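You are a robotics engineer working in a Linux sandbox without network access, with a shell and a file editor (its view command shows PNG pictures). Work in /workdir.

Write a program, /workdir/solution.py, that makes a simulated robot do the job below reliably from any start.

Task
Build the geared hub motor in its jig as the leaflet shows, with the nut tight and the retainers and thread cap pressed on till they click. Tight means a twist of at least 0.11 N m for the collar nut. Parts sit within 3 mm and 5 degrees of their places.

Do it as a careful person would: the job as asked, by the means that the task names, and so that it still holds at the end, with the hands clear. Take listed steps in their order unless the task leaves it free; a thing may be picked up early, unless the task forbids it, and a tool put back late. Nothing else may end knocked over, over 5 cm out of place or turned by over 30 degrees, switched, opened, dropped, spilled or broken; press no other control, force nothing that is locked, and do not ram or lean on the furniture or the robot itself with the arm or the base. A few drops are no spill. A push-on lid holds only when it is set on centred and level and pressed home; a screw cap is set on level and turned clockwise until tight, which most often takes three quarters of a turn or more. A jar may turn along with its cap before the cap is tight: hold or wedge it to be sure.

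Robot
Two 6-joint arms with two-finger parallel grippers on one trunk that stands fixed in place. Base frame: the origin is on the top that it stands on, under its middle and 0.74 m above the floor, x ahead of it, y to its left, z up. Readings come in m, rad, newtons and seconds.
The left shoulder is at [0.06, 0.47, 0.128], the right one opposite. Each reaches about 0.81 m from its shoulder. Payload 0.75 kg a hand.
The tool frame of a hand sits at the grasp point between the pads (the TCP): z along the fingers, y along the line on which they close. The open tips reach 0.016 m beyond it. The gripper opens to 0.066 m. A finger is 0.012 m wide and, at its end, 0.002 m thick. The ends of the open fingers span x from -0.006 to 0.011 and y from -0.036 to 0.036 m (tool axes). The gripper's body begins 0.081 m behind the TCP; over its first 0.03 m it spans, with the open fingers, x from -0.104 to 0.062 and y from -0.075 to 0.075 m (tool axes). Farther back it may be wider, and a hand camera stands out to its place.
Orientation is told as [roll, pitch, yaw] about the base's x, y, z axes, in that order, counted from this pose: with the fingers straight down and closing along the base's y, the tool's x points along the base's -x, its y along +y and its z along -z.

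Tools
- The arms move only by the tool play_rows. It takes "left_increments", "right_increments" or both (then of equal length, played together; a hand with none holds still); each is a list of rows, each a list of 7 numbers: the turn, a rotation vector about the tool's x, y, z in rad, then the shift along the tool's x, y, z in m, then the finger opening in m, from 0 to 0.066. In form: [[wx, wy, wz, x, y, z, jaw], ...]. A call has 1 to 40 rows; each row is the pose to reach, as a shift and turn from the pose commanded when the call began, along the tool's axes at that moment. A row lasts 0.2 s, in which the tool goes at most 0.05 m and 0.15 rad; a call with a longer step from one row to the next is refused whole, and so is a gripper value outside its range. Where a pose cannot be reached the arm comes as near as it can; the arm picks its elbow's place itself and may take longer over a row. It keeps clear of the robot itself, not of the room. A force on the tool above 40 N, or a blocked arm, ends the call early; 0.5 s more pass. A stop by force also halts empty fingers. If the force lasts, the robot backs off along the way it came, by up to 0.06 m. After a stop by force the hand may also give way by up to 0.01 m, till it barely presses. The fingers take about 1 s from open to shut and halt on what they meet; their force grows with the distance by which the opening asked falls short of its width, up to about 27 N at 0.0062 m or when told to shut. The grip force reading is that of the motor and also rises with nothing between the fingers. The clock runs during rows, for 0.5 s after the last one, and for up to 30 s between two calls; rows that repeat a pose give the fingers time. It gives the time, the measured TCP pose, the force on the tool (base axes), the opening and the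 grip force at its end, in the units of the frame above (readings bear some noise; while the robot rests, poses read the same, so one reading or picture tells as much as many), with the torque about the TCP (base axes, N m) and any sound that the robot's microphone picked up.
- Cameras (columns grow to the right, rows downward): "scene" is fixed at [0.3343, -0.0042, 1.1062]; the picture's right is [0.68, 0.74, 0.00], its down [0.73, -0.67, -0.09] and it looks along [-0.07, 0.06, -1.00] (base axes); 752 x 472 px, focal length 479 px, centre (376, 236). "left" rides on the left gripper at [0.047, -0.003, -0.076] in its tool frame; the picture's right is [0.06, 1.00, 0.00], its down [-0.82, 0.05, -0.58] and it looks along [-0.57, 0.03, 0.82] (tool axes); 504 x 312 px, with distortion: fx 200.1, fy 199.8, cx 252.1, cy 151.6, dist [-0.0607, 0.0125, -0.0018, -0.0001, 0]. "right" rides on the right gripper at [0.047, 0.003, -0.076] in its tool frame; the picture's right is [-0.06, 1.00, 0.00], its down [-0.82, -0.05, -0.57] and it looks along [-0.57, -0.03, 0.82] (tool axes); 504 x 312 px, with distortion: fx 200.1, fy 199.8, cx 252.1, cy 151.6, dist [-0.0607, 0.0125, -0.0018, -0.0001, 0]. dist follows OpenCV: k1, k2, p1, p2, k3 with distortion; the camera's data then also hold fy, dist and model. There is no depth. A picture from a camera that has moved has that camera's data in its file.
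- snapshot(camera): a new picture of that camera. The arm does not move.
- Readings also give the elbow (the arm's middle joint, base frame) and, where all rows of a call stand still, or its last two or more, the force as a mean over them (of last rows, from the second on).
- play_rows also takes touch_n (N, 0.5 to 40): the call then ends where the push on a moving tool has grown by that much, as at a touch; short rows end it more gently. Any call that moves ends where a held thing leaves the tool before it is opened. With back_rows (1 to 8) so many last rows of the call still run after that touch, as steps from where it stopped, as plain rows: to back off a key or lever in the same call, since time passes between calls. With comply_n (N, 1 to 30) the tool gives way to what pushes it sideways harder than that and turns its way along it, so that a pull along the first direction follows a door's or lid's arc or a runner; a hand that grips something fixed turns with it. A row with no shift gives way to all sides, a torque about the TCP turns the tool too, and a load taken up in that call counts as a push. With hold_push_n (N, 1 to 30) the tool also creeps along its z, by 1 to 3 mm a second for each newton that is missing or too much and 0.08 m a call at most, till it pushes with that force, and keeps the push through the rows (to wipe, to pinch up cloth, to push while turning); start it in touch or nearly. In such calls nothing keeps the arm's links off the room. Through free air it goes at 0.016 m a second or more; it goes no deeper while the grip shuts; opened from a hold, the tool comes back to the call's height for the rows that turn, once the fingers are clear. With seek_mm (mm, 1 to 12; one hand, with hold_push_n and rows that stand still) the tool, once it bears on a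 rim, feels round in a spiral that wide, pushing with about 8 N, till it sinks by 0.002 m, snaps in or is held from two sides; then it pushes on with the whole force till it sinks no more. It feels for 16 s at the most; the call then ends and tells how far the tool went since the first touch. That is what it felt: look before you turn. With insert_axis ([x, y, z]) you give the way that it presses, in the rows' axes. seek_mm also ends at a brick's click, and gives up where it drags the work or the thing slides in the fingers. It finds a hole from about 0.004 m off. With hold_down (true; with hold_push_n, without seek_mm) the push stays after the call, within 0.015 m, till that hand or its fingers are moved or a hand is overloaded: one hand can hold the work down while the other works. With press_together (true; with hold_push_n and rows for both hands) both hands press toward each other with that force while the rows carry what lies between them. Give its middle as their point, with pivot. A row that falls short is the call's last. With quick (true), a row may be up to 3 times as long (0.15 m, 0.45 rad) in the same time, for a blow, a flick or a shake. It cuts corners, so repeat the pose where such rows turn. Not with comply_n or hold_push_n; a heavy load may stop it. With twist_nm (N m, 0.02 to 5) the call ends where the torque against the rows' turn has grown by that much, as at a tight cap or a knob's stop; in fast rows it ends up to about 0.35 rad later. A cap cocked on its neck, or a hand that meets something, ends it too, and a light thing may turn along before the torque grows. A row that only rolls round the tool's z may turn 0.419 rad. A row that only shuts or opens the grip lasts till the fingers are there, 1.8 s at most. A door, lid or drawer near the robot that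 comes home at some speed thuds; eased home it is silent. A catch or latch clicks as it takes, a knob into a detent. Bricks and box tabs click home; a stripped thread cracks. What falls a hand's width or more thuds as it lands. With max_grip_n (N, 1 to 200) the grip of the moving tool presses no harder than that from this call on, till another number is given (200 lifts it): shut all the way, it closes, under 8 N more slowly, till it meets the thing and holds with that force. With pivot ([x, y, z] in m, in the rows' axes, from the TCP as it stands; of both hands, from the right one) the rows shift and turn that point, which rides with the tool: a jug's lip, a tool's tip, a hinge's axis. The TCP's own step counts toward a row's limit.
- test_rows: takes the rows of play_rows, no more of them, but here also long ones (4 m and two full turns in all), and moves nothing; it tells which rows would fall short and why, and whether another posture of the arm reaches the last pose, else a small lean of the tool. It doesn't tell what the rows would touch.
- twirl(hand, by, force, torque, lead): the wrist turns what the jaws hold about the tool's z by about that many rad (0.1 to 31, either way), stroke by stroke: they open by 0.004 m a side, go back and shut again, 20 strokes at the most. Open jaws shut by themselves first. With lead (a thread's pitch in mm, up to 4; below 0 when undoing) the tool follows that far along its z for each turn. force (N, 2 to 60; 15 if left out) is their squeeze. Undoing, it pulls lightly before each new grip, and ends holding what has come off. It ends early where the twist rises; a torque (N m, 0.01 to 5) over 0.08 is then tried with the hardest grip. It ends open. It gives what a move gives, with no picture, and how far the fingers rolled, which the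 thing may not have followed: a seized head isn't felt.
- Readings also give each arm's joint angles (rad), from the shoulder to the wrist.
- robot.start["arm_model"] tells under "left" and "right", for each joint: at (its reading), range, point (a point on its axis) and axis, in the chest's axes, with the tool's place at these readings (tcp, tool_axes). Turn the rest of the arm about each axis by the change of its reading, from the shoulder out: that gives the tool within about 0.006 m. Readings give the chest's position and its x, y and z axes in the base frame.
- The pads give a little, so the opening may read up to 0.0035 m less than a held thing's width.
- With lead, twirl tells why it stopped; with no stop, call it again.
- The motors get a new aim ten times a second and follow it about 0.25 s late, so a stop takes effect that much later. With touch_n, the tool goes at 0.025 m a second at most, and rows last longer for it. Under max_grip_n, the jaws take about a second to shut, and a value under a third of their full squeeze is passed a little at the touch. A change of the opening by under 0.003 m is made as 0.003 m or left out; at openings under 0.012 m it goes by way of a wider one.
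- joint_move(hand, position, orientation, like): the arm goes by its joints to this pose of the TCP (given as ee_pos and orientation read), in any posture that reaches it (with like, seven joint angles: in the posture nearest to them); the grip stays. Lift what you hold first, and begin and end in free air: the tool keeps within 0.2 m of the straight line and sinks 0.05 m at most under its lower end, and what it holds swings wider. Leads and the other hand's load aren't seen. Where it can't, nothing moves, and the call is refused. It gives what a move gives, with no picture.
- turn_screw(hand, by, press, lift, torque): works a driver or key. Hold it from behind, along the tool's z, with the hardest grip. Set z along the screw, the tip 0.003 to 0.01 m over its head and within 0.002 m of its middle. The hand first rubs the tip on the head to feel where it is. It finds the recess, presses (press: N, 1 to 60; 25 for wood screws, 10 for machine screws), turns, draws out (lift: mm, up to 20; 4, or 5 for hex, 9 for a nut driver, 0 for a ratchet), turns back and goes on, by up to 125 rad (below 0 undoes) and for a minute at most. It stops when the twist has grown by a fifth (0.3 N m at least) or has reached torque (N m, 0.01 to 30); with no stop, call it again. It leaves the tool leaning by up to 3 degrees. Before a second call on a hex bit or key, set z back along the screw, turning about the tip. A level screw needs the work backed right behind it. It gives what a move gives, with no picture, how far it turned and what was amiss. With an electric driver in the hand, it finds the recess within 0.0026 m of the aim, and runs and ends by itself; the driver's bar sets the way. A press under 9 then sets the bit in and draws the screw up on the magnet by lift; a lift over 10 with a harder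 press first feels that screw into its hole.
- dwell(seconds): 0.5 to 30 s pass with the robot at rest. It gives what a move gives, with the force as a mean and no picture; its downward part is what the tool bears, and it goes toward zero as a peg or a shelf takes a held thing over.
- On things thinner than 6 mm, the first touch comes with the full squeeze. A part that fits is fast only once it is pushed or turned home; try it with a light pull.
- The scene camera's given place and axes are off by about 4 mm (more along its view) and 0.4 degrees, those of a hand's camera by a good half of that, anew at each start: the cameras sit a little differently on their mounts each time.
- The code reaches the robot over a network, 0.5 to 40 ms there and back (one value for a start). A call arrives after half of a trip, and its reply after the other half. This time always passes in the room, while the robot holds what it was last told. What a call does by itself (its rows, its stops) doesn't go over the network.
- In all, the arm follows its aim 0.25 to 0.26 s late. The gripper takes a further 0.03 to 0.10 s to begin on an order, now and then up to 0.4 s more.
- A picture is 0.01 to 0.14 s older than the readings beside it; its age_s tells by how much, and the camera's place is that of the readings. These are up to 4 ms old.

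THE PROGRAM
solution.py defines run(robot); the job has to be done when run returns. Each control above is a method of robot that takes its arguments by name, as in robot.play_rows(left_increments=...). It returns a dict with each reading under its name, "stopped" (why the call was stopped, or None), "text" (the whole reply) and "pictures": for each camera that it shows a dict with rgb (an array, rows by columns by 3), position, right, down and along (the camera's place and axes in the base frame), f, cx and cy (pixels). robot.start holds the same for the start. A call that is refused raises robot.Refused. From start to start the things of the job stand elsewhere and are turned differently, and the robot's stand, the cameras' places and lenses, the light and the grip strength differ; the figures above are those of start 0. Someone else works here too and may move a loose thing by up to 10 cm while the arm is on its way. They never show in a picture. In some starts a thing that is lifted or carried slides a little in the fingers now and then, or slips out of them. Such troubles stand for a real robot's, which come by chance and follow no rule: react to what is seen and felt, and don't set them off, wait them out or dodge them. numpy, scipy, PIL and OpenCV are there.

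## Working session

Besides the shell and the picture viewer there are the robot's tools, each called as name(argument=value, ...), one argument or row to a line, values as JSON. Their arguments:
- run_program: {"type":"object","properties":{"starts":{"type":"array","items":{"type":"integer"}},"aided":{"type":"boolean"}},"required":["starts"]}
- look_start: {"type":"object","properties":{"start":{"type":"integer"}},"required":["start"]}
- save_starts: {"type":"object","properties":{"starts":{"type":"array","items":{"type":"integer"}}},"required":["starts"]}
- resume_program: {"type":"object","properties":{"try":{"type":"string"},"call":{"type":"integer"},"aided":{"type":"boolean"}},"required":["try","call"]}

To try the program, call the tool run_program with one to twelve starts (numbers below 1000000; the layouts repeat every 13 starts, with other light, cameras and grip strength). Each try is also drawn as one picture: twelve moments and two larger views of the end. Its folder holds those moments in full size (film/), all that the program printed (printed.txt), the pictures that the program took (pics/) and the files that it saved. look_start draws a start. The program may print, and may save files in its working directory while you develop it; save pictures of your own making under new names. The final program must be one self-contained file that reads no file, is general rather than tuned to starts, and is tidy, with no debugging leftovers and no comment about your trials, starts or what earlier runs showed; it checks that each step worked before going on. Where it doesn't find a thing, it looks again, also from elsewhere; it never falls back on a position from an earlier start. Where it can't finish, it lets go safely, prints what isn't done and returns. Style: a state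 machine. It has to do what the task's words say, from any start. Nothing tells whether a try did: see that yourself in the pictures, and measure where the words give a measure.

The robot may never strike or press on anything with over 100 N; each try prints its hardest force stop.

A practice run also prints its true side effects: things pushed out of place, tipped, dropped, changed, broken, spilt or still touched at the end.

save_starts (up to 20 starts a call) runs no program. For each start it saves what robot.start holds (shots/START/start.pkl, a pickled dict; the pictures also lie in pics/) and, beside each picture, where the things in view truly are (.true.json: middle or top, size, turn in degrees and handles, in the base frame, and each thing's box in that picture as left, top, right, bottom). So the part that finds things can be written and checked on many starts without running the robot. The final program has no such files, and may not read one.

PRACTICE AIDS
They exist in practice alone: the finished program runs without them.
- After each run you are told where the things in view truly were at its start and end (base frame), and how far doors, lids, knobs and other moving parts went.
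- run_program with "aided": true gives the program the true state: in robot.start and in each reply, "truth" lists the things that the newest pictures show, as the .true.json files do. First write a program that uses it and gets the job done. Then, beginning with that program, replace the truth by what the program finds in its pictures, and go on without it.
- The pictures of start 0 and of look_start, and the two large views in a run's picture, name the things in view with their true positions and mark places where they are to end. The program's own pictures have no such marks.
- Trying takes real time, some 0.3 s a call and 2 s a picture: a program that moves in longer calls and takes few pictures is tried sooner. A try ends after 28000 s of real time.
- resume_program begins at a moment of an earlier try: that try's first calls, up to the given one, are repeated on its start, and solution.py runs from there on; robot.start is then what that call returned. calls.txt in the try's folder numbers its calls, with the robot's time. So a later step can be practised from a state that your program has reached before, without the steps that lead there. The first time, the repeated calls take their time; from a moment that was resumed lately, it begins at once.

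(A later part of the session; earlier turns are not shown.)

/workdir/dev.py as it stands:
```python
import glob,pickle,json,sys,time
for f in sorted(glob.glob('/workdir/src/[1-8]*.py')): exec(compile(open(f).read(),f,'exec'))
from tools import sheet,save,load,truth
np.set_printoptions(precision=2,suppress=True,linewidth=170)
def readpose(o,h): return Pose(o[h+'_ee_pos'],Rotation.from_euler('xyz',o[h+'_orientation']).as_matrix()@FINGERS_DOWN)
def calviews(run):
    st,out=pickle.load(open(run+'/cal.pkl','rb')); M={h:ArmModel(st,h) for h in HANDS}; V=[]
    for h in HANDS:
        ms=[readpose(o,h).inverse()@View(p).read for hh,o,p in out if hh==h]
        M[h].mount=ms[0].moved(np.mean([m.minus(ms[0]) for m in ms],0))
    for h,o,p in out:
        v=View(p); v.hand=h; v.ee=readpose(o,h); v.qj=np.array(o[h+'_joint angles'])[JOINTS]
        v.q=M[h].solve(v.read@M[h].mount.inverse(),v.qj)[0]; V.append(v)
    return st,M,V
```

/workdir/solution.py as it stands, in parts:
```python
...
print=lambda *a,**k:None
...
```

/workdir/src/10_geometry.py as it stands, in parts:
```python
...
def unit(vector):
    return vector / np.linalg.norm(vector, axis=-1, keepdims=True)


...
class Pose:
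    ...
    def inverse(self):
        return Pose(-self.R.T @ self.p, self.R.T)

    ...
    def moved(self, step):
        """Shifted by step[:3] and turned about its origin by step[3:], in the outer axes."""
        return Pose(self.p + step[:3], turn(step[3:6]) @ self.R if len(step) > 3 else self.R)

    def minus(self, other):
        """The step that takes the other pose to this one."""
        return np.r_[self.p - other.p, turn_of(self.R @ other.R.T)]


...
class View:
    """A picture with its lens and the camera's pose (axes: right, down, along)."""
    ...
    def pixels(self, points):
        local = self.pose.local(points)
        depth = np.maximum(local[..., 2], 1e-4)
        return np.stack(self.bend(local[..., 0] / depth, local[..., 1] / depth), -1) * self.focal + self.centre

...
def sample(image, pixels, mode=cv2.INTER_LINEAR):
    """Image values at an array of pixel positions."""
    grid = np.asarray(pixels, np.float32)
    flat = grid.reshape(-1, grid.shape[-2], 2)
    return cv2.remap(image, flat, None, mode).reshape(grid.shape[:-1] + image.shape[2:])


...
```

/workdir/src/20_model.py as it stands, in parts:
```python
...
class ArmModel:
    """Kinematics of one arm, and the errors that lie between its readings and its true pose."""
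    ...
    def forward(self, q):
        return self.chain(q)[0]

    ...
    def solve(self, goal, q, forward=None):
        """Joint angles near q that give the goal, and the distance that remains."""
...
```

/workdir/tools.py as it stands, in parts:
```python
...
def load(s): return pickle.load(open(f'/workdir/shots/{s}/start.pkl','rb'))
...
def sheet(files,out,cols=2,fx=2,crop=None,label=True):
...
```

```bash
cd /workdir && cat solution.py; cat t1.py prof.py; ls runs/008_start0 runs/008_start0/pics | head -40; ls start0/pics; python -c "
import json;print(json.dumps(json.load(open('shots/0/pics/000_scene.true.json')))[:5000])"
```

```text
import numpy as np, cv2, pickle, time
from scipy.spatial.transform import Rotation as Rot
R0=np.diag([-1.,1,-1])
def rpy(r,p,y): return Rot.from_euler('xyz',[r,p,y]).as_matrix()@R0
def to_rpy(R): return Rot.from_matrix(R@R0).as_euler('xyz')
D=np.pi/180
class B:
    def __init__(s,robot):
        s.r=robot; s.last=robot.start; s.jaw={'left':.066,'right':.066}; s.log=[]
    def pose(s,h): return np.array(s.last[h+'_ee_pos']), rpy(*s.last[h+'_orientation'])
    def call(s,name,**k):
        o=getattr(s.r,name)(**k)
        if 'left_ee_pos' in o: s.last=o
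        return o
    def go(s,h,p,R,jaw=None,v=.03,w=.12,**k):
        p0,Q=s.pose(h)
        if jaw is not None: s.jaw[h]=jaw
        d=Q.T@(np.array(p)-p0); rv=Rot.from_matrix(Q.T@R).as_rotvec()
        n=int(max(1,np.ceil(np.linalg.norm(d)/v),np.ceil(np.linalg.norm(rv)/w)))
        n=min(n,40)
        rows=[[*(rv*i/n),*(d*i/n),s.jaw[h]] for i in range(1,n+1)]
        rows=[[float(x) for x in r] for r in rows]
        o=s.call('play_rows',**{h+'_increments':rows},**k)
        p1,Q1=s.pose(h)
        print(h,'go',np.round(p,4),'err',np.round((p1-p)*1000,1),np.round(Rot.from_matrix(Q1@R.T).as_rotvec()/D,1),o['stopped'],o[h+'_ft_force'],o[h+'_joint angles'],list(o.get('pictures',{})))
        return o
    def snap(s,c):
        o=s.call('snapshot',camera=c); s.log.append(o); return o['pictures'][c]
CAM=np.array([.047,0,-.076])
def hand(az,tilt):
    """camera looks toward azimuth az; tilt>0 leans the fingers that way"""
    return Rot.from_euler('z',az).as_matrix()@rpy(0,-tilt,0)
def viewpose(t,dist,az,zen,off=15*D):
    R=hand(az,zen+off-35*D)
    d=np.array([np.sin(zen)*np.cos(az),np.sin(zen)*np.sin(az),-np.cos(zen)])
    return np.array(t)-dist*d-R@CAM,R
def view(b,h,t,dist,az,zen,off=15,zs=None):
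    p,R=viewpose(t,dist,az*D,zen*D,off*D)
    if zs:
        p0,Q=b.pose(h); b.go(h,[p0[0],p0[1],max(zs,p0[2])],Q); b.go(h,[p[0],p[1],max(zs,p[2])],R)
    b.go(h,p,R); return b.snap(h)
import numpy as np
from scipy.spatial.transform import Rotation as Rot
def rv(v):
    v=np.asarray(v,float); t=np.linalg.norm(v)
    if t<1e-12: return np.eye(3)
    k=v/t; K=np.array([[0,-k[2],k[1]],[k[2],0,-k[0]],[-k[1],k[0],0]])
    return np.eye(3)+np.sin(t)*K+(1-np.cos(t))*K@K
def lg(R): return Rot.from_matrix(R).as_rotvec()
IDX=[0,1,3,4,5,6]
class Kin:
    def __init__(s,start,h):
        m=start['arm_model'][h]
        s.at=np.array(m['at'])[IDX]; s.pt=np.array(m['point'])[IDX]+np.array(start['chest position'])
        a=np.array(m['axis'])[IDX]; s.ax=a/np.linalg.norm(a,axis=1)[:,None]
        s.tcp=np.array(m['tcp'])+np.array(start['chest position'])
        U,_,V=np.linalg.svd(np.array(m['tool_axes']).T); s.R=U@V
        s.rng=np.array(m['range'])[IDX]
    def fk(s,q,full=False):
        R=np.eye(3); t=np.zeros(3); P=[];A=[]
        for i in range(6):
            P.append(R@s.pt[i]+t); A.append(R@s.ax[i])
            Q=rv(s.ax[i]*(q[i]-s.at[i]))
            t=R@(s.pt[i]-Q@s.pt[i])+t; R=R@Q
        p=R@s.tcp+t
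        if not full: return p,R@s.R
        P=np.array(P);A=np.array(A)
        return p,R@s.R,np.vstack([np.cross(A,p-P).T,A.T]),P,A
    def ik(s,p,R,q,n=60):
        q=np.array(q,float)
        for _ in range(n):
            a,Q,J,_,_=s.fk(q,True)
            e=np.r_[p-a,lg(R@Q.T)]
            if np.abs(e).max()<1e-7: break
            d=np.linalg.solve(J.T@J+1e-6*np.eye(6),J.T@e)
            q+=d*min(1,.3/np.abs(d).max())
        return q,np.abs(e).max()
print=lambda *a,**k:None
def run(robot):
    b=B(robot); out=[]
    def V(h,name,t,dist,az,zen,off=15,zs=None):
        pic=view(b,h,t,dist,az,zen,off,zs); out.append((h,name,{a:v for a,v in b.last.items() if a!='pictures'},pic))
    T={t['name']+str(t['centre'][1]>0):t['centre'] for t in robot.start['truth']}
    h='left'
    b.go('right',[.42,-.42,.24],rpy(0,0,0))
    if abs(T['small statorTrue'][0]-.352)<.002:
        for n,t,d in (('stator',T['small statorTrue'],.135),('top',T['top coverTrue'],.14),('seal',T['dust sealTrue'],.115),('spacer',T['brass spacerTrue'],.115),('washer',T['thick washerTrue'],.115),('nut',[.176,.256,.006],.115),('cap',[.21,.425,.006],.115),('ret',[.332,-.07,.005],.115)):
            az=np.degrees(np.arctan2(t[1]-.47,t[0]-.06))
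            V(h,n,t,d,az,5,20,.16); V(h,n,t,d,az,35,15); V(h,n,t,d+.01,az,62,0)
        t=T['hub shellTrue']
        V(h,'shell',t,.19,-80,3,15,.2); V(h,'shell',t,.19,-80,25,10);V(h,'shell',t,.17,-100,45,10)
    else:
        h='right'; b.go('left',[.42,.42,.24],rpy(0,0,0))
        A=np.array([.065,-.235,0])
        V(h,'axle',A+[0,0,.16],.08,170,65,0,.3)
        b.go(h,[.2,-.25,.28],hand(170*D,0))
        V(h,'axle',A+[0,0,.04],.15,170,60,0)
        V(h,'axle',A+[0,0,.04],.15,130,60,0)
        V(h,'bell',[.065,-.15,.03],.16,150,65,0,.2)
        V(h,'bell',[.065,-.15,.03],.16,150,35,10)
        V(h,'gear',[.198,-.254,.006],.125,60,60,0,.16)
        V(h,'gear',[.198,-.254,.006],.115,60,35,15)
        V(h,'bearing',[.157,-.111,.005],.125,80,55,0,.16)
        V(h,'jig',[.175,.04,.03],.17,70,68,0,.16)
        V(h,'jig',[.175,.04,.03],.15,70,30,10)
        V(h,'carrier',[.295,-.278,.019],.14,30,35,10,.16)
        V(h,'cover',[.31,-.119,.009],.14,45,35,10,.16)
    b.go(h,b.pose(h)[0]+[0,0,.06],b.pose(h)[1])
    b.go(h,[.3,.4 if h=='left' else -.4,.15],hand(0,-20*D))
    for j in (.066,.05,.035,.02,.01,0):
        for _ in range(2): b.go(h,*b.pose(h),jaw=j)
        b.call('dwell',seconds=1); out.append((h,'finger',{a:v for a,v in b.last.items() if a!='pictures'},b.snap(h)))
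    pickle.dump(out,open('parts.pkl','wb'))
from dev import *
for run in ('0','4','11'):
    st,M,V=calviews('runs/006_start'+run)
    t=time.time(); B=BenchMap(M); print(B.calibrate(V[0:30:3]+V[30:60:3]),time.time()-t)
    for h in HANDS: print(h,(M[h].errors/np.r_[[DEG]*9,[MM]*3,[DEG]*2,[MM]*5,[DEG]*3]))
    R=[];t=time.time();N=[];R2=[]
    for i,v in enumerate(V):
        if i%3==0: continue
        m=M[v.hand]; v.pose=p=m.true_camera(v.q); p2=m.true_camera(m.solve(v.ee,v.qj)[0]); p3=m.true_camera(v.qj); N.append(B.locate(v)[0]); R.append(np.r_[v.pose.minus(p),v.pose.minus(p2),v.pose.minus(p3)]/np.tile(np.r_[[MM]*3,[DEG]*3],3))
    print('pred rms',np.sqrt(np.mean(np.square(R),0)),(time.time()-t)/40,min(N),np.median(N))
    pickle.dump((M,B,V),open(f'v/cal{run}.pkl','wb'))
from dev import *
import copy
def mk(p,h,M,B,qj=None):
    v=View(p); v.hand=h; m=M[h]; T=v.read@m.mount.inverse()
    if qj is None:
        j1=abs(np.arctan2(T.p[1]-m.points[0][1],T.p[0]-.06)); best=None
        for j7 in (-2,0,2):
            q,e=m.solve(T,[j1,0,1.7,0,1.4,j7])
            if e<1e-4 and (abs(q)<3.07).all() and q[4]>0: best=q
        qj=best
    v.q=m.solve(T,qj)[0]; v.pose=m.true_camera(v.q); v.n=B.locate(v); return v
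if __name__=='__main__':
    A={}
    for s in (0,4):
        M,B,V=pickle.load(open(f'v/cal{s}.pkl','rb'))
        for h,n,r,p in pickle.load(open(f'runs/008_start{s}/parts.pkl','rb')):
            v=mk(p,h,M,B,np.array(r[h+'_joint angles'])[JOINTS]); v.width=r[h+'_gripper_width']; A.setdefault(n,[]).append(v)
        if s==0:
            for f,n in zip(sorted(glob.glob('runs/005_start0/pics/*.png'))[3:],'jig jig cover cover carrier carrier gear bearing bell axle0 axle0 axle0'.split()):
                p=json.load(open(f[:-3]+'json')); p['rgb']=cv2.imread(f)[...,::-1]; A.setdefault(n,[]).append(mk(p,'right',M,B))
    print({k:[v.n[0] for v in a] for k,a in A.items()})
    pickle.dump(A,open('v/partviews.pkl','wb'))
runs/008_start0:
calls.txt
film
film.png
parts.pkl
pics
printed.txt
solution.py

runs/008_start0/pics:
000_left.json
000_left.png
000_right.json
000_right.png
000_scene.json
000_scene.png
008_right.json
008_right.png
012_right.json
012_right.png
014_right.json
014_right.png
019_right.json
019_right.png
021_right.json
021_right.png
026_right.json
026_right.png
028_right.json
028_right.png
033_right.json
033_right.png
038_right.json
038_right.png
040_right.json
040_right.png
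045_right.json
045_right.png
050_right.json
050_right.png
000_left.json
000_left.png
000_right.json
000_right.png
000_scene.json
000_scene.png
{"time_s": 0.0, "things": [{"name": "drive cover", "centre": [0.31, -0.119, 0.009], "size": [0.114, 0.114, 0.018], "yaw": 90.0, "tilt": 0, "foot_top_z": [0.0, 0.018], "box": [310, 285, 360, 314]}, {"name": "sealed bearing", "centre": [0.157, -0.111, 0.005], "size": [0.032, 0.032, 0.01], "yaw": 121.0, "tilt": 0, "foot_top_z": [0.0, 0.01], "box": [286, 251, 301, 265]}, {"name": "long axle", "centre": [0.065, -0.235, 0.101], "size": [0.017, 0.017, 0.186], "yaw": 90.0, "tilt": 0, "foot_top_z": [0.008, 0.194], "box": [193, 258, 226, 268]}, {"name": "planet carrier", "centre": [0.295, -0.278, 0.019], "size": [0.084, 0.084, 0.038], "yaw": 61.0, "tilt": 0, "foot_top_z": [0.0, 0.038], "box": [259, 345, 297, 372]}, {"name": "planet gear", "centre": [0.158, -0.186, 0.006], "size": [0.035, 0.035, 0.012], "yaw": 77.0, "tilt": 0, "foot_top_z": [0.0, 0.012], "box": [260, 272, 278, 289]}, {"name": "planet gear", "centre": [0.198, -0.254, 0.006], "size": [0.035, 0.035, 0.012], "yaw": 71.0, "tilt": 0, "foot_top_z": [0.0, 0.012], "box": [249, 305, 266, 319]}, {"name": "planet gear", "centre": [0.101, -0.345, 0.006], "size": [0.035, 0.035, 0.012], "yaw": 58.0, "tilt": 0, "foot_top_z": [0.0, 0.012], "box": [191, 300, 209, 317]}, {"name": "rotor bell", "centre": [0.065, -0.15, 0.034], "size": [0.09, 0.09, 0.051], "yaw": 90.0, "tilt": 0, "foot_top_z": [0.008, 0.059], "box": [228, 217, 271, 259]}, {"name": "small stator", "centre": [0.3, 0.19, 0.019], "size": [0.075, 0.075, 0.038], "yaw": 85.0, "tilt": 0, "foot_top_z": [0.0, 0.038], "box": [415, 199, 448, 232]}, {"name": "hub shell", "centre": [0.013, 0.153, 0.046], "size": [0.134, 0.134, 0.091], "yaw":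 70.0, "tilt": 0, "foot_top_z": [0.0, 0.091], "box": [303, 98, 365, 165]}, {"name": "top cover", "centre": [0.309, 0.307, 0.008], "size": [0.114, 0.114, 0.016], "yaw": 93.0, "tilt": 0, "foot_top_z": [0.0, 0.016], "box": [446, 161, 487, 208]}, {"name": "sealed bearing", "centre": [0.178, 0.17, 0.005], "size": [0.032, 0.032, 0.01], "yaw": 122.0, "tilt": 0, "foot_top_z": [0.0, 0.01], "box": [382, 176, 396, 191]}, {"name": "dust seal", "centre": [0.206, 0.344, 0.005], "size": [0.036, 0.036, 0.009], "yaw": 107.0, "tilt": 0, "foot_top_z": [0.0, 0.009], "box": [444, 135, 459, 151]}, {"name": "brass spacer", "centre": [0.208, 0.233, 0.007], "size": [0.02, 0.02, 0.014], "yaw": 60.0, "tilt": 0, "foot_top_z": [0.0, 0.014], "box": [413, 170, 422, 180]}, {"name": "thick washer", "centre": [0.2, 0.425, 0.016], "size": [0.03, 0.03, 0.004], "yaw": 90.0, "tilt": 0, "foot_top_z": [0.014, 0.018], "box": [469, 111, 482, 124]}, {"name": "gear retainer", "centre": [0.272, 0.124, 0.005], "size": [0.014, 0.014, 0.009], "yaw": 80.0, "tilt": 0, "foot_top_z": [0.0, 0.009], "box": [399, 223, 405, 229]}]}
```

View /workdir/start0/pics/000_scene.png

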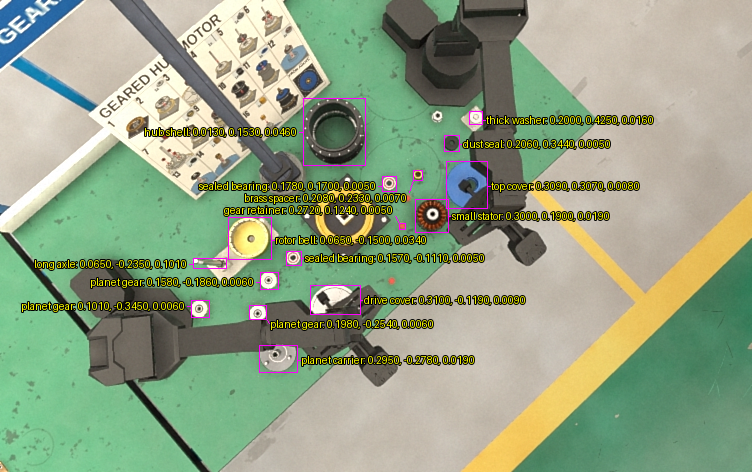

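View /workdir/v/a.png

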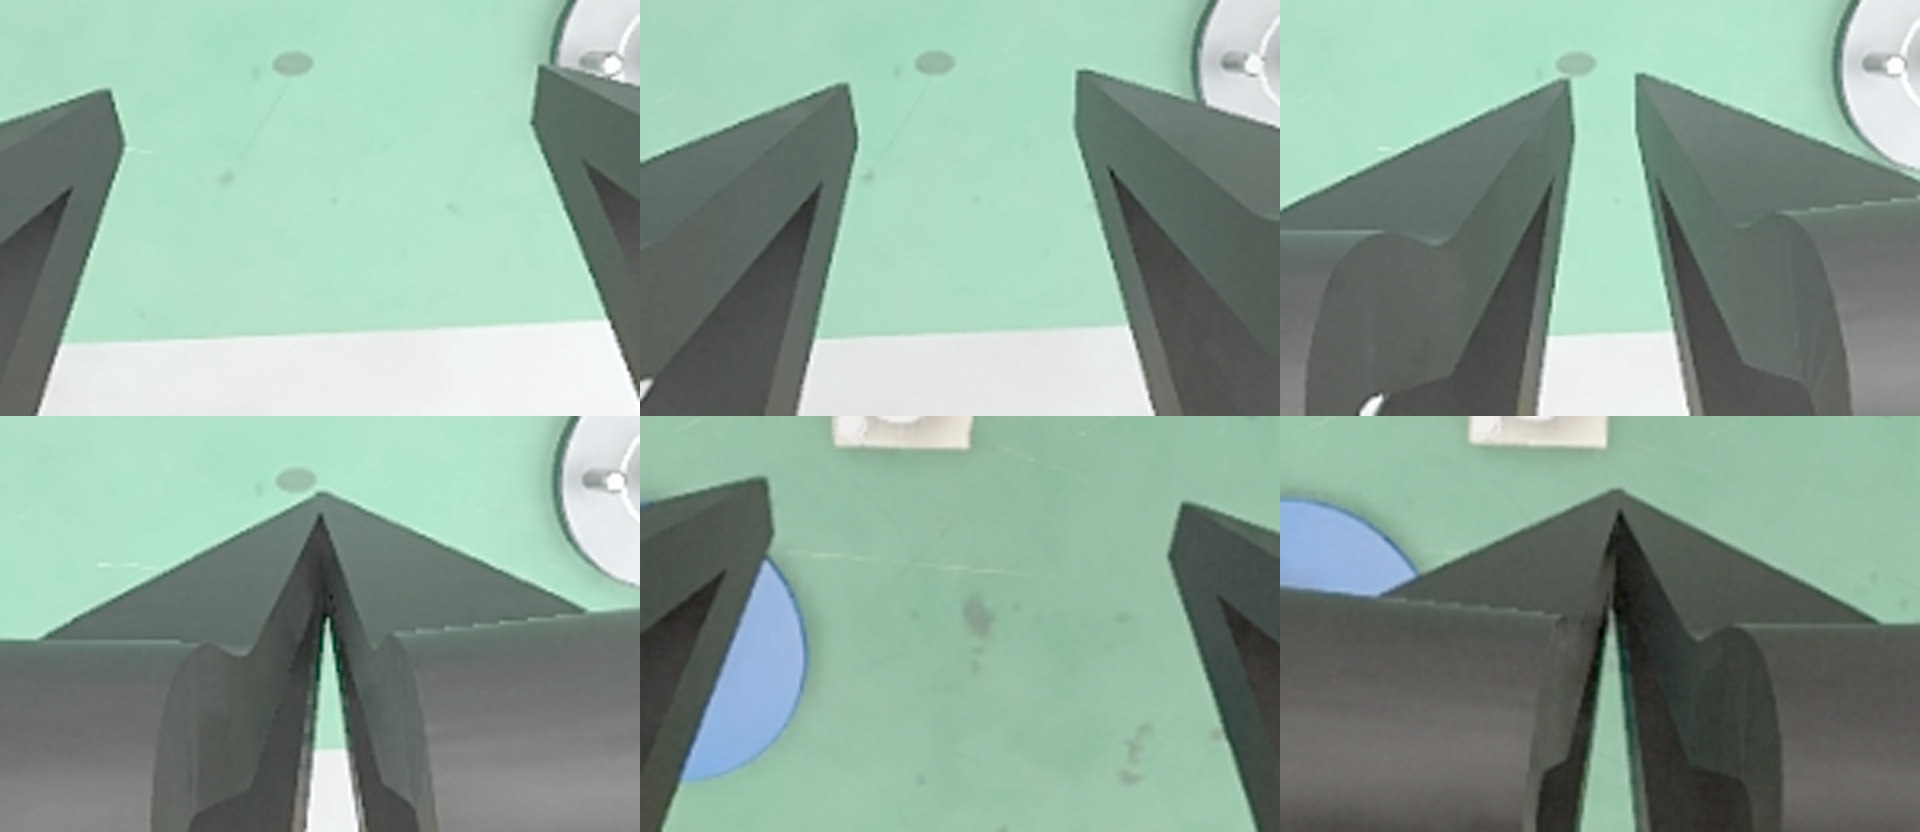

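```bash
cd /workdir && cat > fing.py <<'EOF'
from dev import *
from scipy.optimize import least_squares
A=pickle.load(open('v/partviews.pkl','rb'))['finger']
data=[] # (instance, hand, view, width)
NOM={}
for h in HANDS:
    s=1 if h=='left' else -1
    R=np.array([[.06*s,1,0],[-.82,.05*s,-.58],[-.57,.03*s,.82]]).T
    NOM[h]=None
ms={h:[] for h in HANDS}
for s in range(13):
    st=load(s)
    for h in HANDS:
        v=View(st['pictures'][h]); m=readpose(st,h).inverse()@v.read; ms[h].append(m)
        data.append(((s,h),h,v,st[h+'_gripper_width']))
for h in HANDS:
    d=np.array([m.minus(ms[h][0]) for m in ms[h]]); NOM[h]=ms[h][0].moved(d.mean(0))
    print(h,NOM[h].p*1000,NOM[h].R.T.round(4).tolist(),d.std(0)/np.r_[[MM]*3,[DEG]*3])
for v in A:
    if v.width>.008: data.append(((0,'right') if v.hand=='right' else (4,'left'),v.hand,v,v.width))
print([round(v.width,4) for v in A])
inst=sorted({d[0] for d in data})
# lines: outer (x,y at z=13 and z=-8), tip (y,z at x=6,x=-1), lower (x,y at z=13, z=-20)
P0=np.array([8,2.5,12,14, 0,16,0,16, -3,0,-8,1.])*MM
def segs(P):
    return [(np.array([P[0],P[1],.013]),np.array([P[2],P[3],-.008])),(np.array([.006,P[4],P[5]]),np.array([-.001,P[6],P[7]])),(np.array([P[8],P[9],.013]),np.array([P[10],P[11],-.020]))]
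def pts(P,w):
    out=[];tan=[]
    for s in (-1,1):
        for (a,b),n in zip(segs(P),(10,5,10)):
            p=a+np.linspace(0,1,n)[:,None]*(b-a); p=(p+[0,w/2,0])*[1,s,1]; out.append(p); tan.append(np.tile((b-a)*[1,s,1]*s,(n,1))*( -1 if len(out)%3==1 else 1))
    return np.vstack(out),unit(np.vstack(tan))
def proj(v,h,e,P,w):
    v.pose=NOM[h].moved(e); p,t=pts(P,w); u=v.pixels(p); d=unit(v.pixels(p+t*1e-4)-u); return u,np.c_[d[:,1],-d[:,0]]*-1
if __name__=='__main__':
    ims=[]
    for k,h,v,w in data[:2]+data[26:30]:
        u,n=proj(v,h,np.zeros(6),P0,w); im=cv2.resize(v.rgb[...,::-1],None,fx=3,fy=3)
        for a,b in zip(u,n): cv2.line(im,tuple(np.int32(a*3+1)),tuple(np.int32(a*3+1+b*6)),(0,0,255)); cv2.circle(im,tuple(np.int32(a*3+1)),1,(0,255,255))
        ims.append(im[240:660,330:1200])
    sheet(ims,'v/a.png',2,1)
EOF
python fing.py
```

```text
left [ 47.52  -2.98 -74.62] [[0.0599, 0.9982, 0.0], [-0.8167, 0.049, -0.575], [-0.574, 0.0344, 0.8181]] [0.12 0.12 0.12 0.06 0.03 0.05]
right [ 47.25   3.14 -76.82] [[-0.0595, 0.9982, 0.0002], [-0.8165, -0.0486, -0.5752], [-0.5742, -0.0344, 0.818]] [0.19 0.18 0.11 0.05 0.07 0.06]
[0.0661, 0.05, 0.0349, 0.02, 0.0101, 0.0, 0.066, 0.05, 0.035, 0.02, 0.01, 0.0]
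```

View /workdir/v/a.png

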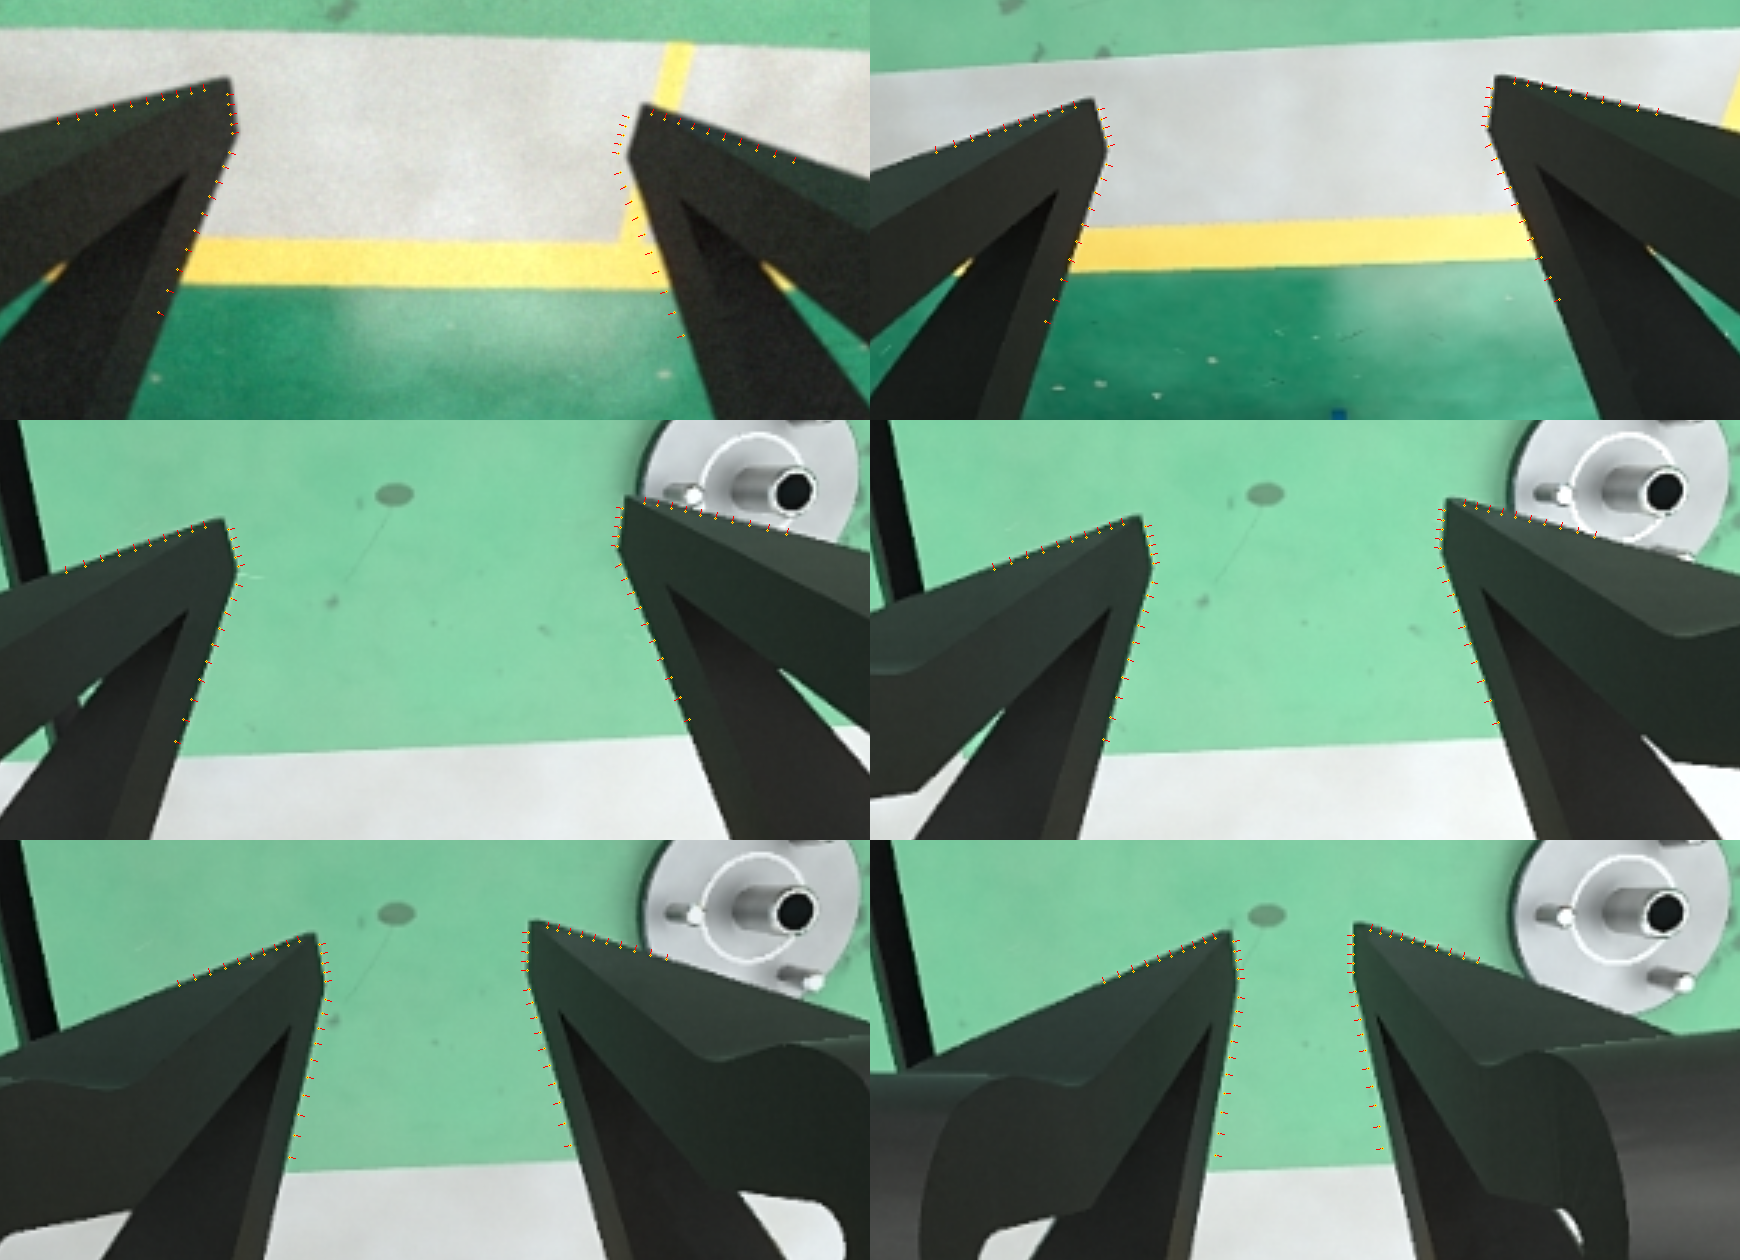

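```bash
cd /workdir && cat > fing2.py <<'EOF'
from fing import *
def edge(v,u,n,reach):
    g=cv2.GaussianBlur(v.rgb[...,1].astype(np.float32),(0,0),.7)
    s=np.arange(-reach-.5,reach+.51,.25); t=np.c_[-n[:,1],n[:,0]]
    pr=sum(sample(g,(u+k*t)[:,None]+s[None,:,None]*n[:,None],cv2.INTER_CUBIC) for k in (-1,0,1))/3
    d=pr[:,4:]-pr[:,:-4]; s=s[2:-2]; d=d*(pr[:,:-4]<130)
    i=d[:,1:-1].argmax(1)+1; r=np.arange(len(u)); a,b,c=d[r,i-1],d[r,i],d[r,i+1]
    return u+n*(s[i]+.25*np.clip(.5*(a-c)/(a-2*b+c-1e-9),-1,1))[:,None], b>10
x=np.r_[P0,np.zeros(7*len(inst))]
sc=np.r_[[2*MM]*3,[.25*DEG]*3,.3]
for reach in (8,4,2,2):
    obs=[]
    for k,h,v,w in data:
        e=x[12:].reshape(-1,7)[inst.index(k)]; u,n=proj(v,h,e[:6],x[:12],w); obs.append((n,)+edge(v,u,n,reach))
    def res(x):
        E=x[12:].reshape(-1,7); out=[]
        for (k,h,v,w),(n,m,ok) in zip(data,obs):
            e=E[inst.index(k)]; u,_=proj(v,h,e[:6],x[:12],w); out.append((((u-m)*n).sum(1)+e[6])*ok/.2)
        return np.r_[np.concatenate(out),(E/sc).ravel()*2,(x[:12]-P0)/.01]
    S=np.zeros((len(res(x)),len(x)),bool); S[:,:12]=1
    for j,(k,*_) in enumerate(data): i=12+7*inst.index(k); S[50*j:50*j+50,i:i+7]=1
    for i in range(7*len(inst)): S[50*len(data)+i,12+i]=1
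    r=least_squares(res,x,loss='soft_l1',f_scale=2,x_scale=np.r_[[MM]*12,np.tile(sc,len(inst))],jac_sparsity=S,max_nfev=25); x=r.x
    print(reach,np.median(abs(r.fun[:50*len(data)]))*.2,x[:12]*1000)
E=x[12:].reshape(-1,7)/np.r_[[MM]*3,[DEG]*3,1]
for k,e in zip(inst,E): print(k,e)
for h in HANDS: print(h,E[[k[1]==h for k in inst]].mean(0),E[[k[1]==h for k in inst]].std(0))
print(r.fun[:50*len(data)].reshape(-1,2,25).mean(0)*.2)
EOF
time python fing2.py
```

```text
left [ 47.52  -2.98 -74.62] [[0.0599, 0.9982, 0.0], [-0.8167, 0.049, -0.575], [-0.574, 0.0344, 0.8181]] [0.12 0.12 0.12 0.06 0.03 0.05]
right [ 47.25   3.14 -76.82] [[-0.0595, 0.9982, 0.0002], [-0.8165, -0.0486, -0.5752], [-0.5742, -0.0344, 0.818]] [0.19 0.18 0.11 0.05 0.07 0.06]
[0.0661, 0.05, 0.0349, 0.02, 0.0101, 0.0, 0.066, 0.05, 0.035, 0.02, 0.01, 0.0]
8 0.08379066075949237 [ 10.23   3.46  14.53  11.98   0.04  16.71   0.03  16.01  -1.58   0.39 -12.39   3.28]
4 0.07545190102265424 [  9.99   3.3   14.27  12.13  -0.02  16.16   0.03  15.14  -1.38   0.27 -13.4    3.58]
2 0.07450910610781607 [  9.91   3.31  14.2   12.12  -0.02  16.1    0.04  15.11  -1.41   0.27 -13.47   3.6 ]
2 0.07784393310490566 [  9.91   3.3   14.22  12.05  -0.02  16.07   0.03  15.14  -1.38   0.25 -13.44   3.58]
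(0, 'left') [ 0.21 -1.65  0.74 -0.12  0.03 -0.34 -0.04]
(0, 'right') [ 1.07  0.35  0.61  0.08 -0.03  0.06  0.11]
(1, 'left') [-2.    2.7   2.53 -0.15 -0.03 -0.39 -0.05]
(1, 'right') [-2.22 -0.43  0.15 -0.04 -0.13 -0.26  0.02]
(2, 'left') [-0.6  -1.3   1.14 -0.15 -0.07 -0.16 -0.01]
(2, 'right') [ 1.93  0.27  1.13  0.04  0.13  0.1  -0.06]
(3, 'left') [-1.3   0.22  0.36 -0.36 -0.02 -0.18 -0.04]
(3, 'right') [-0.41  1.52 -0.02 -0.1  -0.01  0.08 -0.03]
(4, 'left') [ 1.82 -1.42 -4.83 -0.24 -0.16 -0.23  0.07]
(4, 'right') [-1.93  0.5   1.71 -0.09  0.08  0.28 -0.03]
(5, 'left') [-2.01  0.4  -1.07 -0.19  0.07  0.04 -0.02]
(5, 'right') [ 0.34 -0.63  4.28 -0.04  0.07  0.28 -0.1 ]
(6, 'left') [-0.31 -0.5  -5.04 -0.17 -0.06 -0.01 -0.03]
(6, 'right') [ 3.44  0.1  -3.85  0.03  0.01  0.02 -0.07]
(7, 'left') [ 1.4  -0.2  -4.   -0.02 -0.03 -0.09  0.09]
(7, 'right') [ 2.28  1.66  1.55 -0.04 -0.01 -0.04 -0.04]
(8, 'left') [-1.34  0.06  0.5  -0.15 -0.13  0.06  0.02]
(8, 'right') [ 1.23  0.02 -0.94 -0.11  0.06  0.5  -0.08]
(9, 'left') [-1.37  0.64 -0.9  -0.25  0.07 -0.03  0.1 ]
(9, 'right') [ 1.12 -0.84  0.03 -0.14 -0.07  0.3   0.09]
(10, 'left') [-1.95  1.79 -1.04 -0.36  0.04 -0.11 -0.12]
(10, 'right') [ 0.78 -0.53 -2.54  0.1   0.06  0.12 -0.02]
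(11, 'left') [-0.29 -2.13  1.19 -0.07  0.07 -0.05  0.03]
(11, 'right') [-1.24  0.15  3.41  0.1   0.02 -0.06 -0.04]
(12, 'left') [ 2.37  0.15 -3.31 -0.3   0.01 -0.13  0.07]
(12, 'right') [ 0.14 -0.09  1.51  0.   -0.   -0.01 -0.04]
left [-0.41 -0.1  -1.06 -0.19 -0.02 -0.13  0.  ] [1.43 1.31 2.39 0.1  0.07 0.13 0.06]
right [ 0.5   0.16  0.54 -0.02  0.02  0.11 -0.02] [1.58 0.72 2.1  0.08 0.07 0.19 0.06]
[[ 0.    0.01  0.   -0.01 -0.01 -0.01 -0.01 -0.03  0.    0.01  0.18  0.01 -0.18 -0.31  0.43  0.    0.02 -0.    0.01  0.    0.02  0.01 -0.02 -0.06 -0.04]
 [ 0.01 -0.    0.02  0.01 -0.   -0.03  0.01  0.01  0.02  0.01  0.14 -0.01 -0.2  -0.35  0.37 -0.02 -0.03 -0.01  0.    0.01  0.02  0.04  0.    0.03  0.02]]
real	0m8.786s
user	0m8.917s
sys	0m0.068s
```

```bash
cd /workdir && sed -i 's/np.array(\[.006,P\[4\],P\[5\]\]),np.array(\[-.001,P\[6\],P\[7\]\])/np.array([.007,P[4],P[5]]),np.array([.0015,P[6],P[7]])/' fing.py && python fing2.py | sed -n '7p;34,40p'; python - <<'EOF'
from dev import *
st=load(0)
for h in HANDS:
    m=ArmModel(st,h); print(h,m.home,m.limits.tolist()); print(m.points,m.axes); print(m.tool.p, st[h+'_ee_pos'], m.forward(np.array(st[h+'_joint angles'])[JOINTS]).p.tolist())
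print({k:v for k,v in st.items() if k not in('pictures','arm_model','text')})
EOF
cat runs/006_start0/solution.py | sed -n '/^def run/,$p'; cat runs/007_start0/solution.py | sed -n '/^def run/,$p'
```

```text
2 0.06193260380926831 [  9.89   3.34  14.22  12.04   0.01  15.9   -0.06  15.71  -1.34   0.23 -13.44   3.57]
left [-0.4  -0.11 -1.08 -0.21 -0.02 -0.13 -0.01] [1.43 1.29 2.42 0.1  0.08 0.13 0.07]
right [ 0.49  0.15  0.54 -0.02  0.02  0.1  -0.01] [1.59 0.74 2.14 0.08 0.07 0.18 0.06]
[[-0.    0.01 -0.   -0.01 -0.   -0.   -0.02 -0.02 -0.    0.01 -0.    0.01  0.03  0.01  0.01  0.    0.03 -0.01  0.   -0.01  0.    0.02 -0.03 -0.04 -0.04]
 [ 0.02  0.    0.02  0.01 -0.01 -0.01  0.    0.02  0.01  0.01 -0.   -0.03 -0.   -0.01 -0.02 -0.03 -0.03 -0.01  0.    0.02  0.02  0.05  0.02  0.03  0.  ]]
left [0.71 0.13 1.42 0.   1.61 0.71] [[-3.05433, 3.05433], [-1.81514, 1.22173], [0.03491, 3.10669], [-3.05433, 3.05433], [-1.8326, 2.19911], [-3.05433, 3.05433]]
[[0.06 0.47 0.08]
 [0.06 0.47 0.13]
 [0.13 0.41 0.42]
 [0.29 0.28 0.42]
 [0.36 0.21 0.43]
 [0.36 0.21 0.32]] [[ 0.    0.   -1.  ]
 [ 0.65  0.76  0.  ]
 [ 0.65  0.76  0.  ]
 [-0.76  0.65 -0.03]
 [ 0.65  0.76 -0.  ]
 [ 0.01 -0.01  1.  ]]
[0.36 0.21 0.23] [0.3578, 0.2127, 0.226] [0.3581997841722384, 0.21301062249823402, 0.22573423378591778]
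right [0.93 0.41 1.01 0.   1.74 0.92] [[-3.05433, 3.05433], [-1.81514, 1.22173], [0.03491, 3.10669], [-3.05433, 3.05433], [-1.8326, 2.19911], [-3.05433, 3.05433]]
[[ 0.06 -0.47  0.08]
 [ 0.06 -0.47  0.13]
 [ 0.16 -0.33  0.38]
 [ 0.28 -0.17  0.41]
 [ 0.34 -0.09  0.42]
 [ 0.34 -0.09  0.32]] [[ 0.    0.    1.  ]
 [-0.8   0.6   0.  ]
 [-0.8   0.6   0.  ]
 [ 0.59  0.79  0.15]
 [-0.8   0.6   0.  ]
 [-0.01 -0.01 -1.  ]]
[ 0.34 -0.1   0.22] [0.3393, -0.0957, 0.225] [0.33941984973461087, -0.09565316799079153, 0.2251622701848325]
{'stopped': None, 'time_s': 0.0, 'left_ee_pos': [0.3578, 0.2127, 0.226], 'left_orientation': [0.009, 0.014, -0.003], 'left_ft_force': [-0.4, 0.1, 0.4], 'left_wrist_torque': [0.03, 0.01, -0.04], 'left_gripper_width': 0.0661, 'left_grasp_force': 0.0, 'left_joint angles': [0.71, 0.127, 0.0, 1.419, 0.003, 1.613, 0.707], 'left_elbow': [0.1331, 0.4071, 0.418], 'right_ee_pos': [0.3393, -0.0957, 0.225], 'right_orientation': [-0.014, 0.01, 0.005], 'right_ft_force': [-0.5, 0.4, -0.2], 'right_wrist_torque': [0.01, -0.04, -0.01], 'right_gripper_width': 0.0661, 'right_grasp_force': 0.0, 'right_joint angles': [0.929, 0.408, 0.0, 1.012, 0.002, 1.738, 0.923], 'right_elbow': [0.1639, -0.331, 0.3801], 'chest position': [0.0001, -0.0, 0.128], 'chest axes': [[1.0, 0.0004, 0.0], [-0.0004, 1.0, 0.0], [0.0, 0.0, 1.0]]}
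def run(robot):
    b=B(robot); rng=np.random.default_rng(1); out=[]
    for h,o,sg in (('right','left',-1),('left','right',1)):
        k=Kin(robot.start,h)
        b.go(o,[.42,-sg*.42,.24],rpy(0,0,0))
        n=0; az=0
        while n<30:
            q0=np.array(b.last[h+'_joint angles'])[IDX]
            p=np.array([rng.uniform(.17,.3),sg*rng.uniform(-.08,.3),rng.uniform(.12,.2)])
            a=rng.uniform(-170,100); t=rng.choice([0,0,rng.uniform(-45,10)])
            if abs(a-az)>110: continue
            R=hand(a*D,t*D); q,e=k.ik(p,R,q0)
            if e>1e-5 or (q<k.rng[:,0]+.1).any() or (q>k.rng[:,1]-.1).any() or q[4]<.4: continue
            P,Q=b.pose(h)
            b.go(h,p,R); az=a
            pic=b.snap(h); n+=1
            out.append((h,{a:v for a,v in b.last.items() if a!='pictures'},pic))
    pickle.dump((robot.start,out),open('cal.pkl','wb'))
def run(robot):
    b=B(robot); h='right'; L=[]
    b.go('left',[.42,.42,.24],rpy(0,0,0))
    R=hand(80*D,0)
    b.go(h,[.18,.03,.15],R)
    def rows(tag,ds,**k):
        r=[[*map(float,R.T@np.array(d[3:6] if len(d)>3 else [0,0,0])),*map(float,R.T@np.array(d[:3])),.066] for d in ds]
        o=b.call('play_rows',right_increments=r,**k); L.append((tag,np.array(ds[-1]),o['time_s'],o[h+'_ee_pos'],o[h+'_orientation'],o[h+'_ft_force'],o[h+'_wrist_torque'],o[h+'_joint angles']))
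    def dwell(tag,t):
        o=b.call('dwell',seconds=t); L.append((tag,np.zeros(3),o['time_s'],o[h+'_ee_pos'],o[h+'_orientation'],o[h+'_ft_force'],o[h+'_wrist_torque'],o[h+'_joint angles']))
    dwell('d',.5);dwell('d',2);dwell('d',10)
    for ax in range(3):
        e=np.eye(3)[ax]*.001
        for sg,n in ((1,10),(-1,16),(1,6)):
            for i in range(n): rows(f'step{ax}',[e*sg])
        dwell('d',3)
    rng=np.random.default_rng(0)
    for i in range(10):
        d=rng.normal(size=3); d*=.03/np.linalg.norm(d)
        rows('out',[d/2,d]); rows('back',[-d/2,-d])
        if i<5:
            rows('dither',[np.array([.6,.6,.6])*.008*(1-j/10)*(-1)**j for j in range(10) for _ in range(2)]+[np.zeros(3)])
        else:
            rows('spiral',[.008*(1-j/24)*np.array([np.cos(j*1.1),np.sin(j*1.1),np.sin(j*1.1+1)]) for j in range(25)])
    pickle.dump(L,open('L.pkl','wb'))
```

```bash
cd /workdir && python - <<'EOF'
from dev import *
st,M,V=calviews('runs/006_start0')
for v in V[:8]+V[30:38]: print(v.hand,v.qj,(v.q-v.qj)*1000, Rotation.from_matrix(v.ee.R@FINGERS_DOWN).as_euler('xyz')[2].round(2))
for h in HANDS: 
    d=np.array([M[h].solve(v.ee,v.qj)[0]-v.qj for v in V if v.hand==h]); print(h,d.mean(0)*1000,d.std(0)*1000)
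    d=np.array([v.q-v.qj for v in V if v.hand==h]); print(h,d.mean(0)*1000,d.std(0)*1000, M[h].mount.p*1000)
st,out=pickle.load(open('runs/006_start0/cal.pkl','rb')); print(out[0][1]); print({k:v for k,v in out[0][2].items() if k!='rgb'})
EOF
```

```text
right [ 0.99  0.01  1.97 -0.23  1.59 -0.46] [ 1.09 -0.95  1.02 -0.21 -0.42  0.62] 1.49
right [ 1.25  0.51  1.13 -0.01  1.51  0.66] [-0.51 -0.05 -0.41  0.39  1.13  0.66] 0.59
right [ 0.74 -0.2   1.93  0.09  1.65  0.29] [-0.5  -0.83  0.39  0.53 -0.39 -0.54] 0.44
right [ 1.2  -0.11  1.83  0.    1.43  1.36] [ 0.32  1.42 -1.47 -0.13 -0.15  1.33] -0.17
right [ 1.03  0.23  1.5  -0.01  1.42  0.45] [ 1.12  0.59 -0.73 -0.04  1.11 -0.8 ] 0.57
right [0.88 0.31 1.55 0.04 1.85 0.06] [ 0.84  1.34 -0.29  0.13  0.7  -0.25] 0.82
right [ 1.07 -0.32  2.05  0.01  1.44 -0.09] [ 1.12 -0.4  -0.51 -0.8  -0.58  1.88] 1.16
right [ 1.23 -0.12  1.88 -0.01  1.39  0.25] [ 0.57  0.31 -0.65 -0.64 -1.    1.29] 0.97
left [ 1.14  0.2   1.41 -0.02  1.53  2.66] [-0.39 -0.25 -0.1   0.55 -0.19  0.29] 1.52
left [1.17 0.84 0.59 0.02 1.66 2.75] [-0.44  0.83 -0.48 -0.3   1.36  1.18] 1.58
left [1.27 0.26 1.52 0.01 1.38 2.42] [-0.04 -0.15  0.43 -1.07  0.56  0.39] 1.16
left [0.47 0.04 1.83 0.44 1.73 0.72] [ 1.   -1.07  0.11 -1.34  0.82 -1.09] 0.28
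left [ 0.99 -0.44  2.19  0.    1.39  2.49] [ 1.68 -0.42 -0.6  -1.01  1.19  2.25] 1.5
left [ 1.15  0.23  1.48 -0.    1.44  2.73] [ 0.14 -0.56 -0.96 -1.61  2.13  0.8 ] 1.58
left [ 0.87 -0.33  2.1   0.01  1.37  0.66] [-0.33 -1.    0.11 -0.83  0.84  0.67] -0.21
left [ 1.16 -0.    1.73 -0.01  1.42 -0.54] [ 0.2  -0.68 -0.04  0.27 -0.42  0.44] -1.7
left [ 0.17 -0.52  0.23 -0.09  0.07  0.25] [0.72 1.04 1.5  0.85 1.25 0.9 ]
left [ 0.39 -0.13 -0.37 -0.38  0.64  0.45] [0.7  0.7  0.74 0.66 0.74 0.93] [ 47.51  -2.89 -74.51]
right [0.39 0.2  0.22 0.01 0.28 0.19] [0.61 0.98 1.38 0.86 1.14 0.89]
right [ 0.25  0.18  0.21  0.1  -0.15 -0.06] [0.58 0.94 1.38 0.78 1.1  0.94] [ 47.17   3.09 -76.87]
{'stopped': None, 'text': "time_s: 5.3\nleft_ee_pos: [0.4195, 0.4216, 0.2368]\nleft_orientation: [-0.007, 0.009, 0.004]\nleft_ft_force: [-2.4, -0.1, -2.0]\nleft_wrist_torque: [0.04, -0.1, 0.0]\nleft_gripper_width: 0.0661\nleft_grasp_force: 0.0\nleft_joint angles: [0.129, 0.016, 0.0, 1.524, 0.009, 1.611, 0.133]\nleft_elbow: [0.124, 0.4619, 0.4271]\nright_ee_pos: [0.2377, -0.2795, 0.1298]\nright_orientation: [0.0, 0.482, 1.493]\nright_ft_force: [1.9, 3.7, 0.2]\nright_wrist_torque: [-0.07, 0.08, -0.08]\nright_gripper_width: 0.0661\nright_grasp_force: 0.0\nright_joint angles: [0.991, 0.012, 0.0, 1.972, -0.225, 1.588, -0.456]\nright_elbow: [0.094, -0.4168, 0.4271]\nright joints allow a turn about the tool's z of: [3.491, -2.443]\nchest position: [0.0001, -0.0, 0.128]\nchest axes: [[1.0, 0.0, 0.0], [0.0, 1.0, 0.0], [0.0, 0.0, 1.0]]", 'time_s': 5.3, 'left_ee_pos': [0.4195, 0.4216, 0.2368], 'left_orientation': [-0.007, 0.009, 0.004], 'left_ft_force': [-2.4, -0.1, -2.0], 'left_wrist_torque': [0.04, -0.1, 0.0], 'left_gripper_width': 0.0661, 'left_grasp_force': 0.0, 'left_joint angles': [0.129, 0.016, 0.0, 1.524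, 0.009, 1.611, 0.133], 'left_elbow': [0.124, 0.4619, 0.4271], 'right_ee_pos': [0.2377, -0.2795, 0.1298], 'right_orientation': [0.0, 0.482, 1.493], 'right_ft_force': [1.9, 3.7, 0.2], 'right_wrist_torque': [-0.07, 0.08, -0.08], 'right_gripper_width': 0.0661, 'right_grasp_force': 0.0, 'right_joint angles': [0.991, 0.012, 0.0, 1.972, -0.225, 1.588, -0.456], 'right_elbow': [0.094, -0.4168, 0.4271], "right joints allow a turn about the tool's z of": [3.491, -2.443], 'chest position': [0.0001, -0.0, 0.128], 'chest axes': [[1.0, 0.0, 0.0], [0.0, 1.0, 0.0], [0.0, 0.0, 1.0]]}
{'position': array([ 0.23, -0.29,  0.22]), 'right': array([-0.99,  0.13, -0.03]), 'down': array([0.13, 0.98, 0.13]), 'along': array([ 0.04,  0.13, -0.99]), 'f': 200.1, 'cx': 252.1, 'cy': 151.6, 'fy': 199.8, 'dist': array([-0.06,  0.01, -0.  , -0.  ,  0.  ]), 'model': 'radial', 'age_s': 0.032}
```

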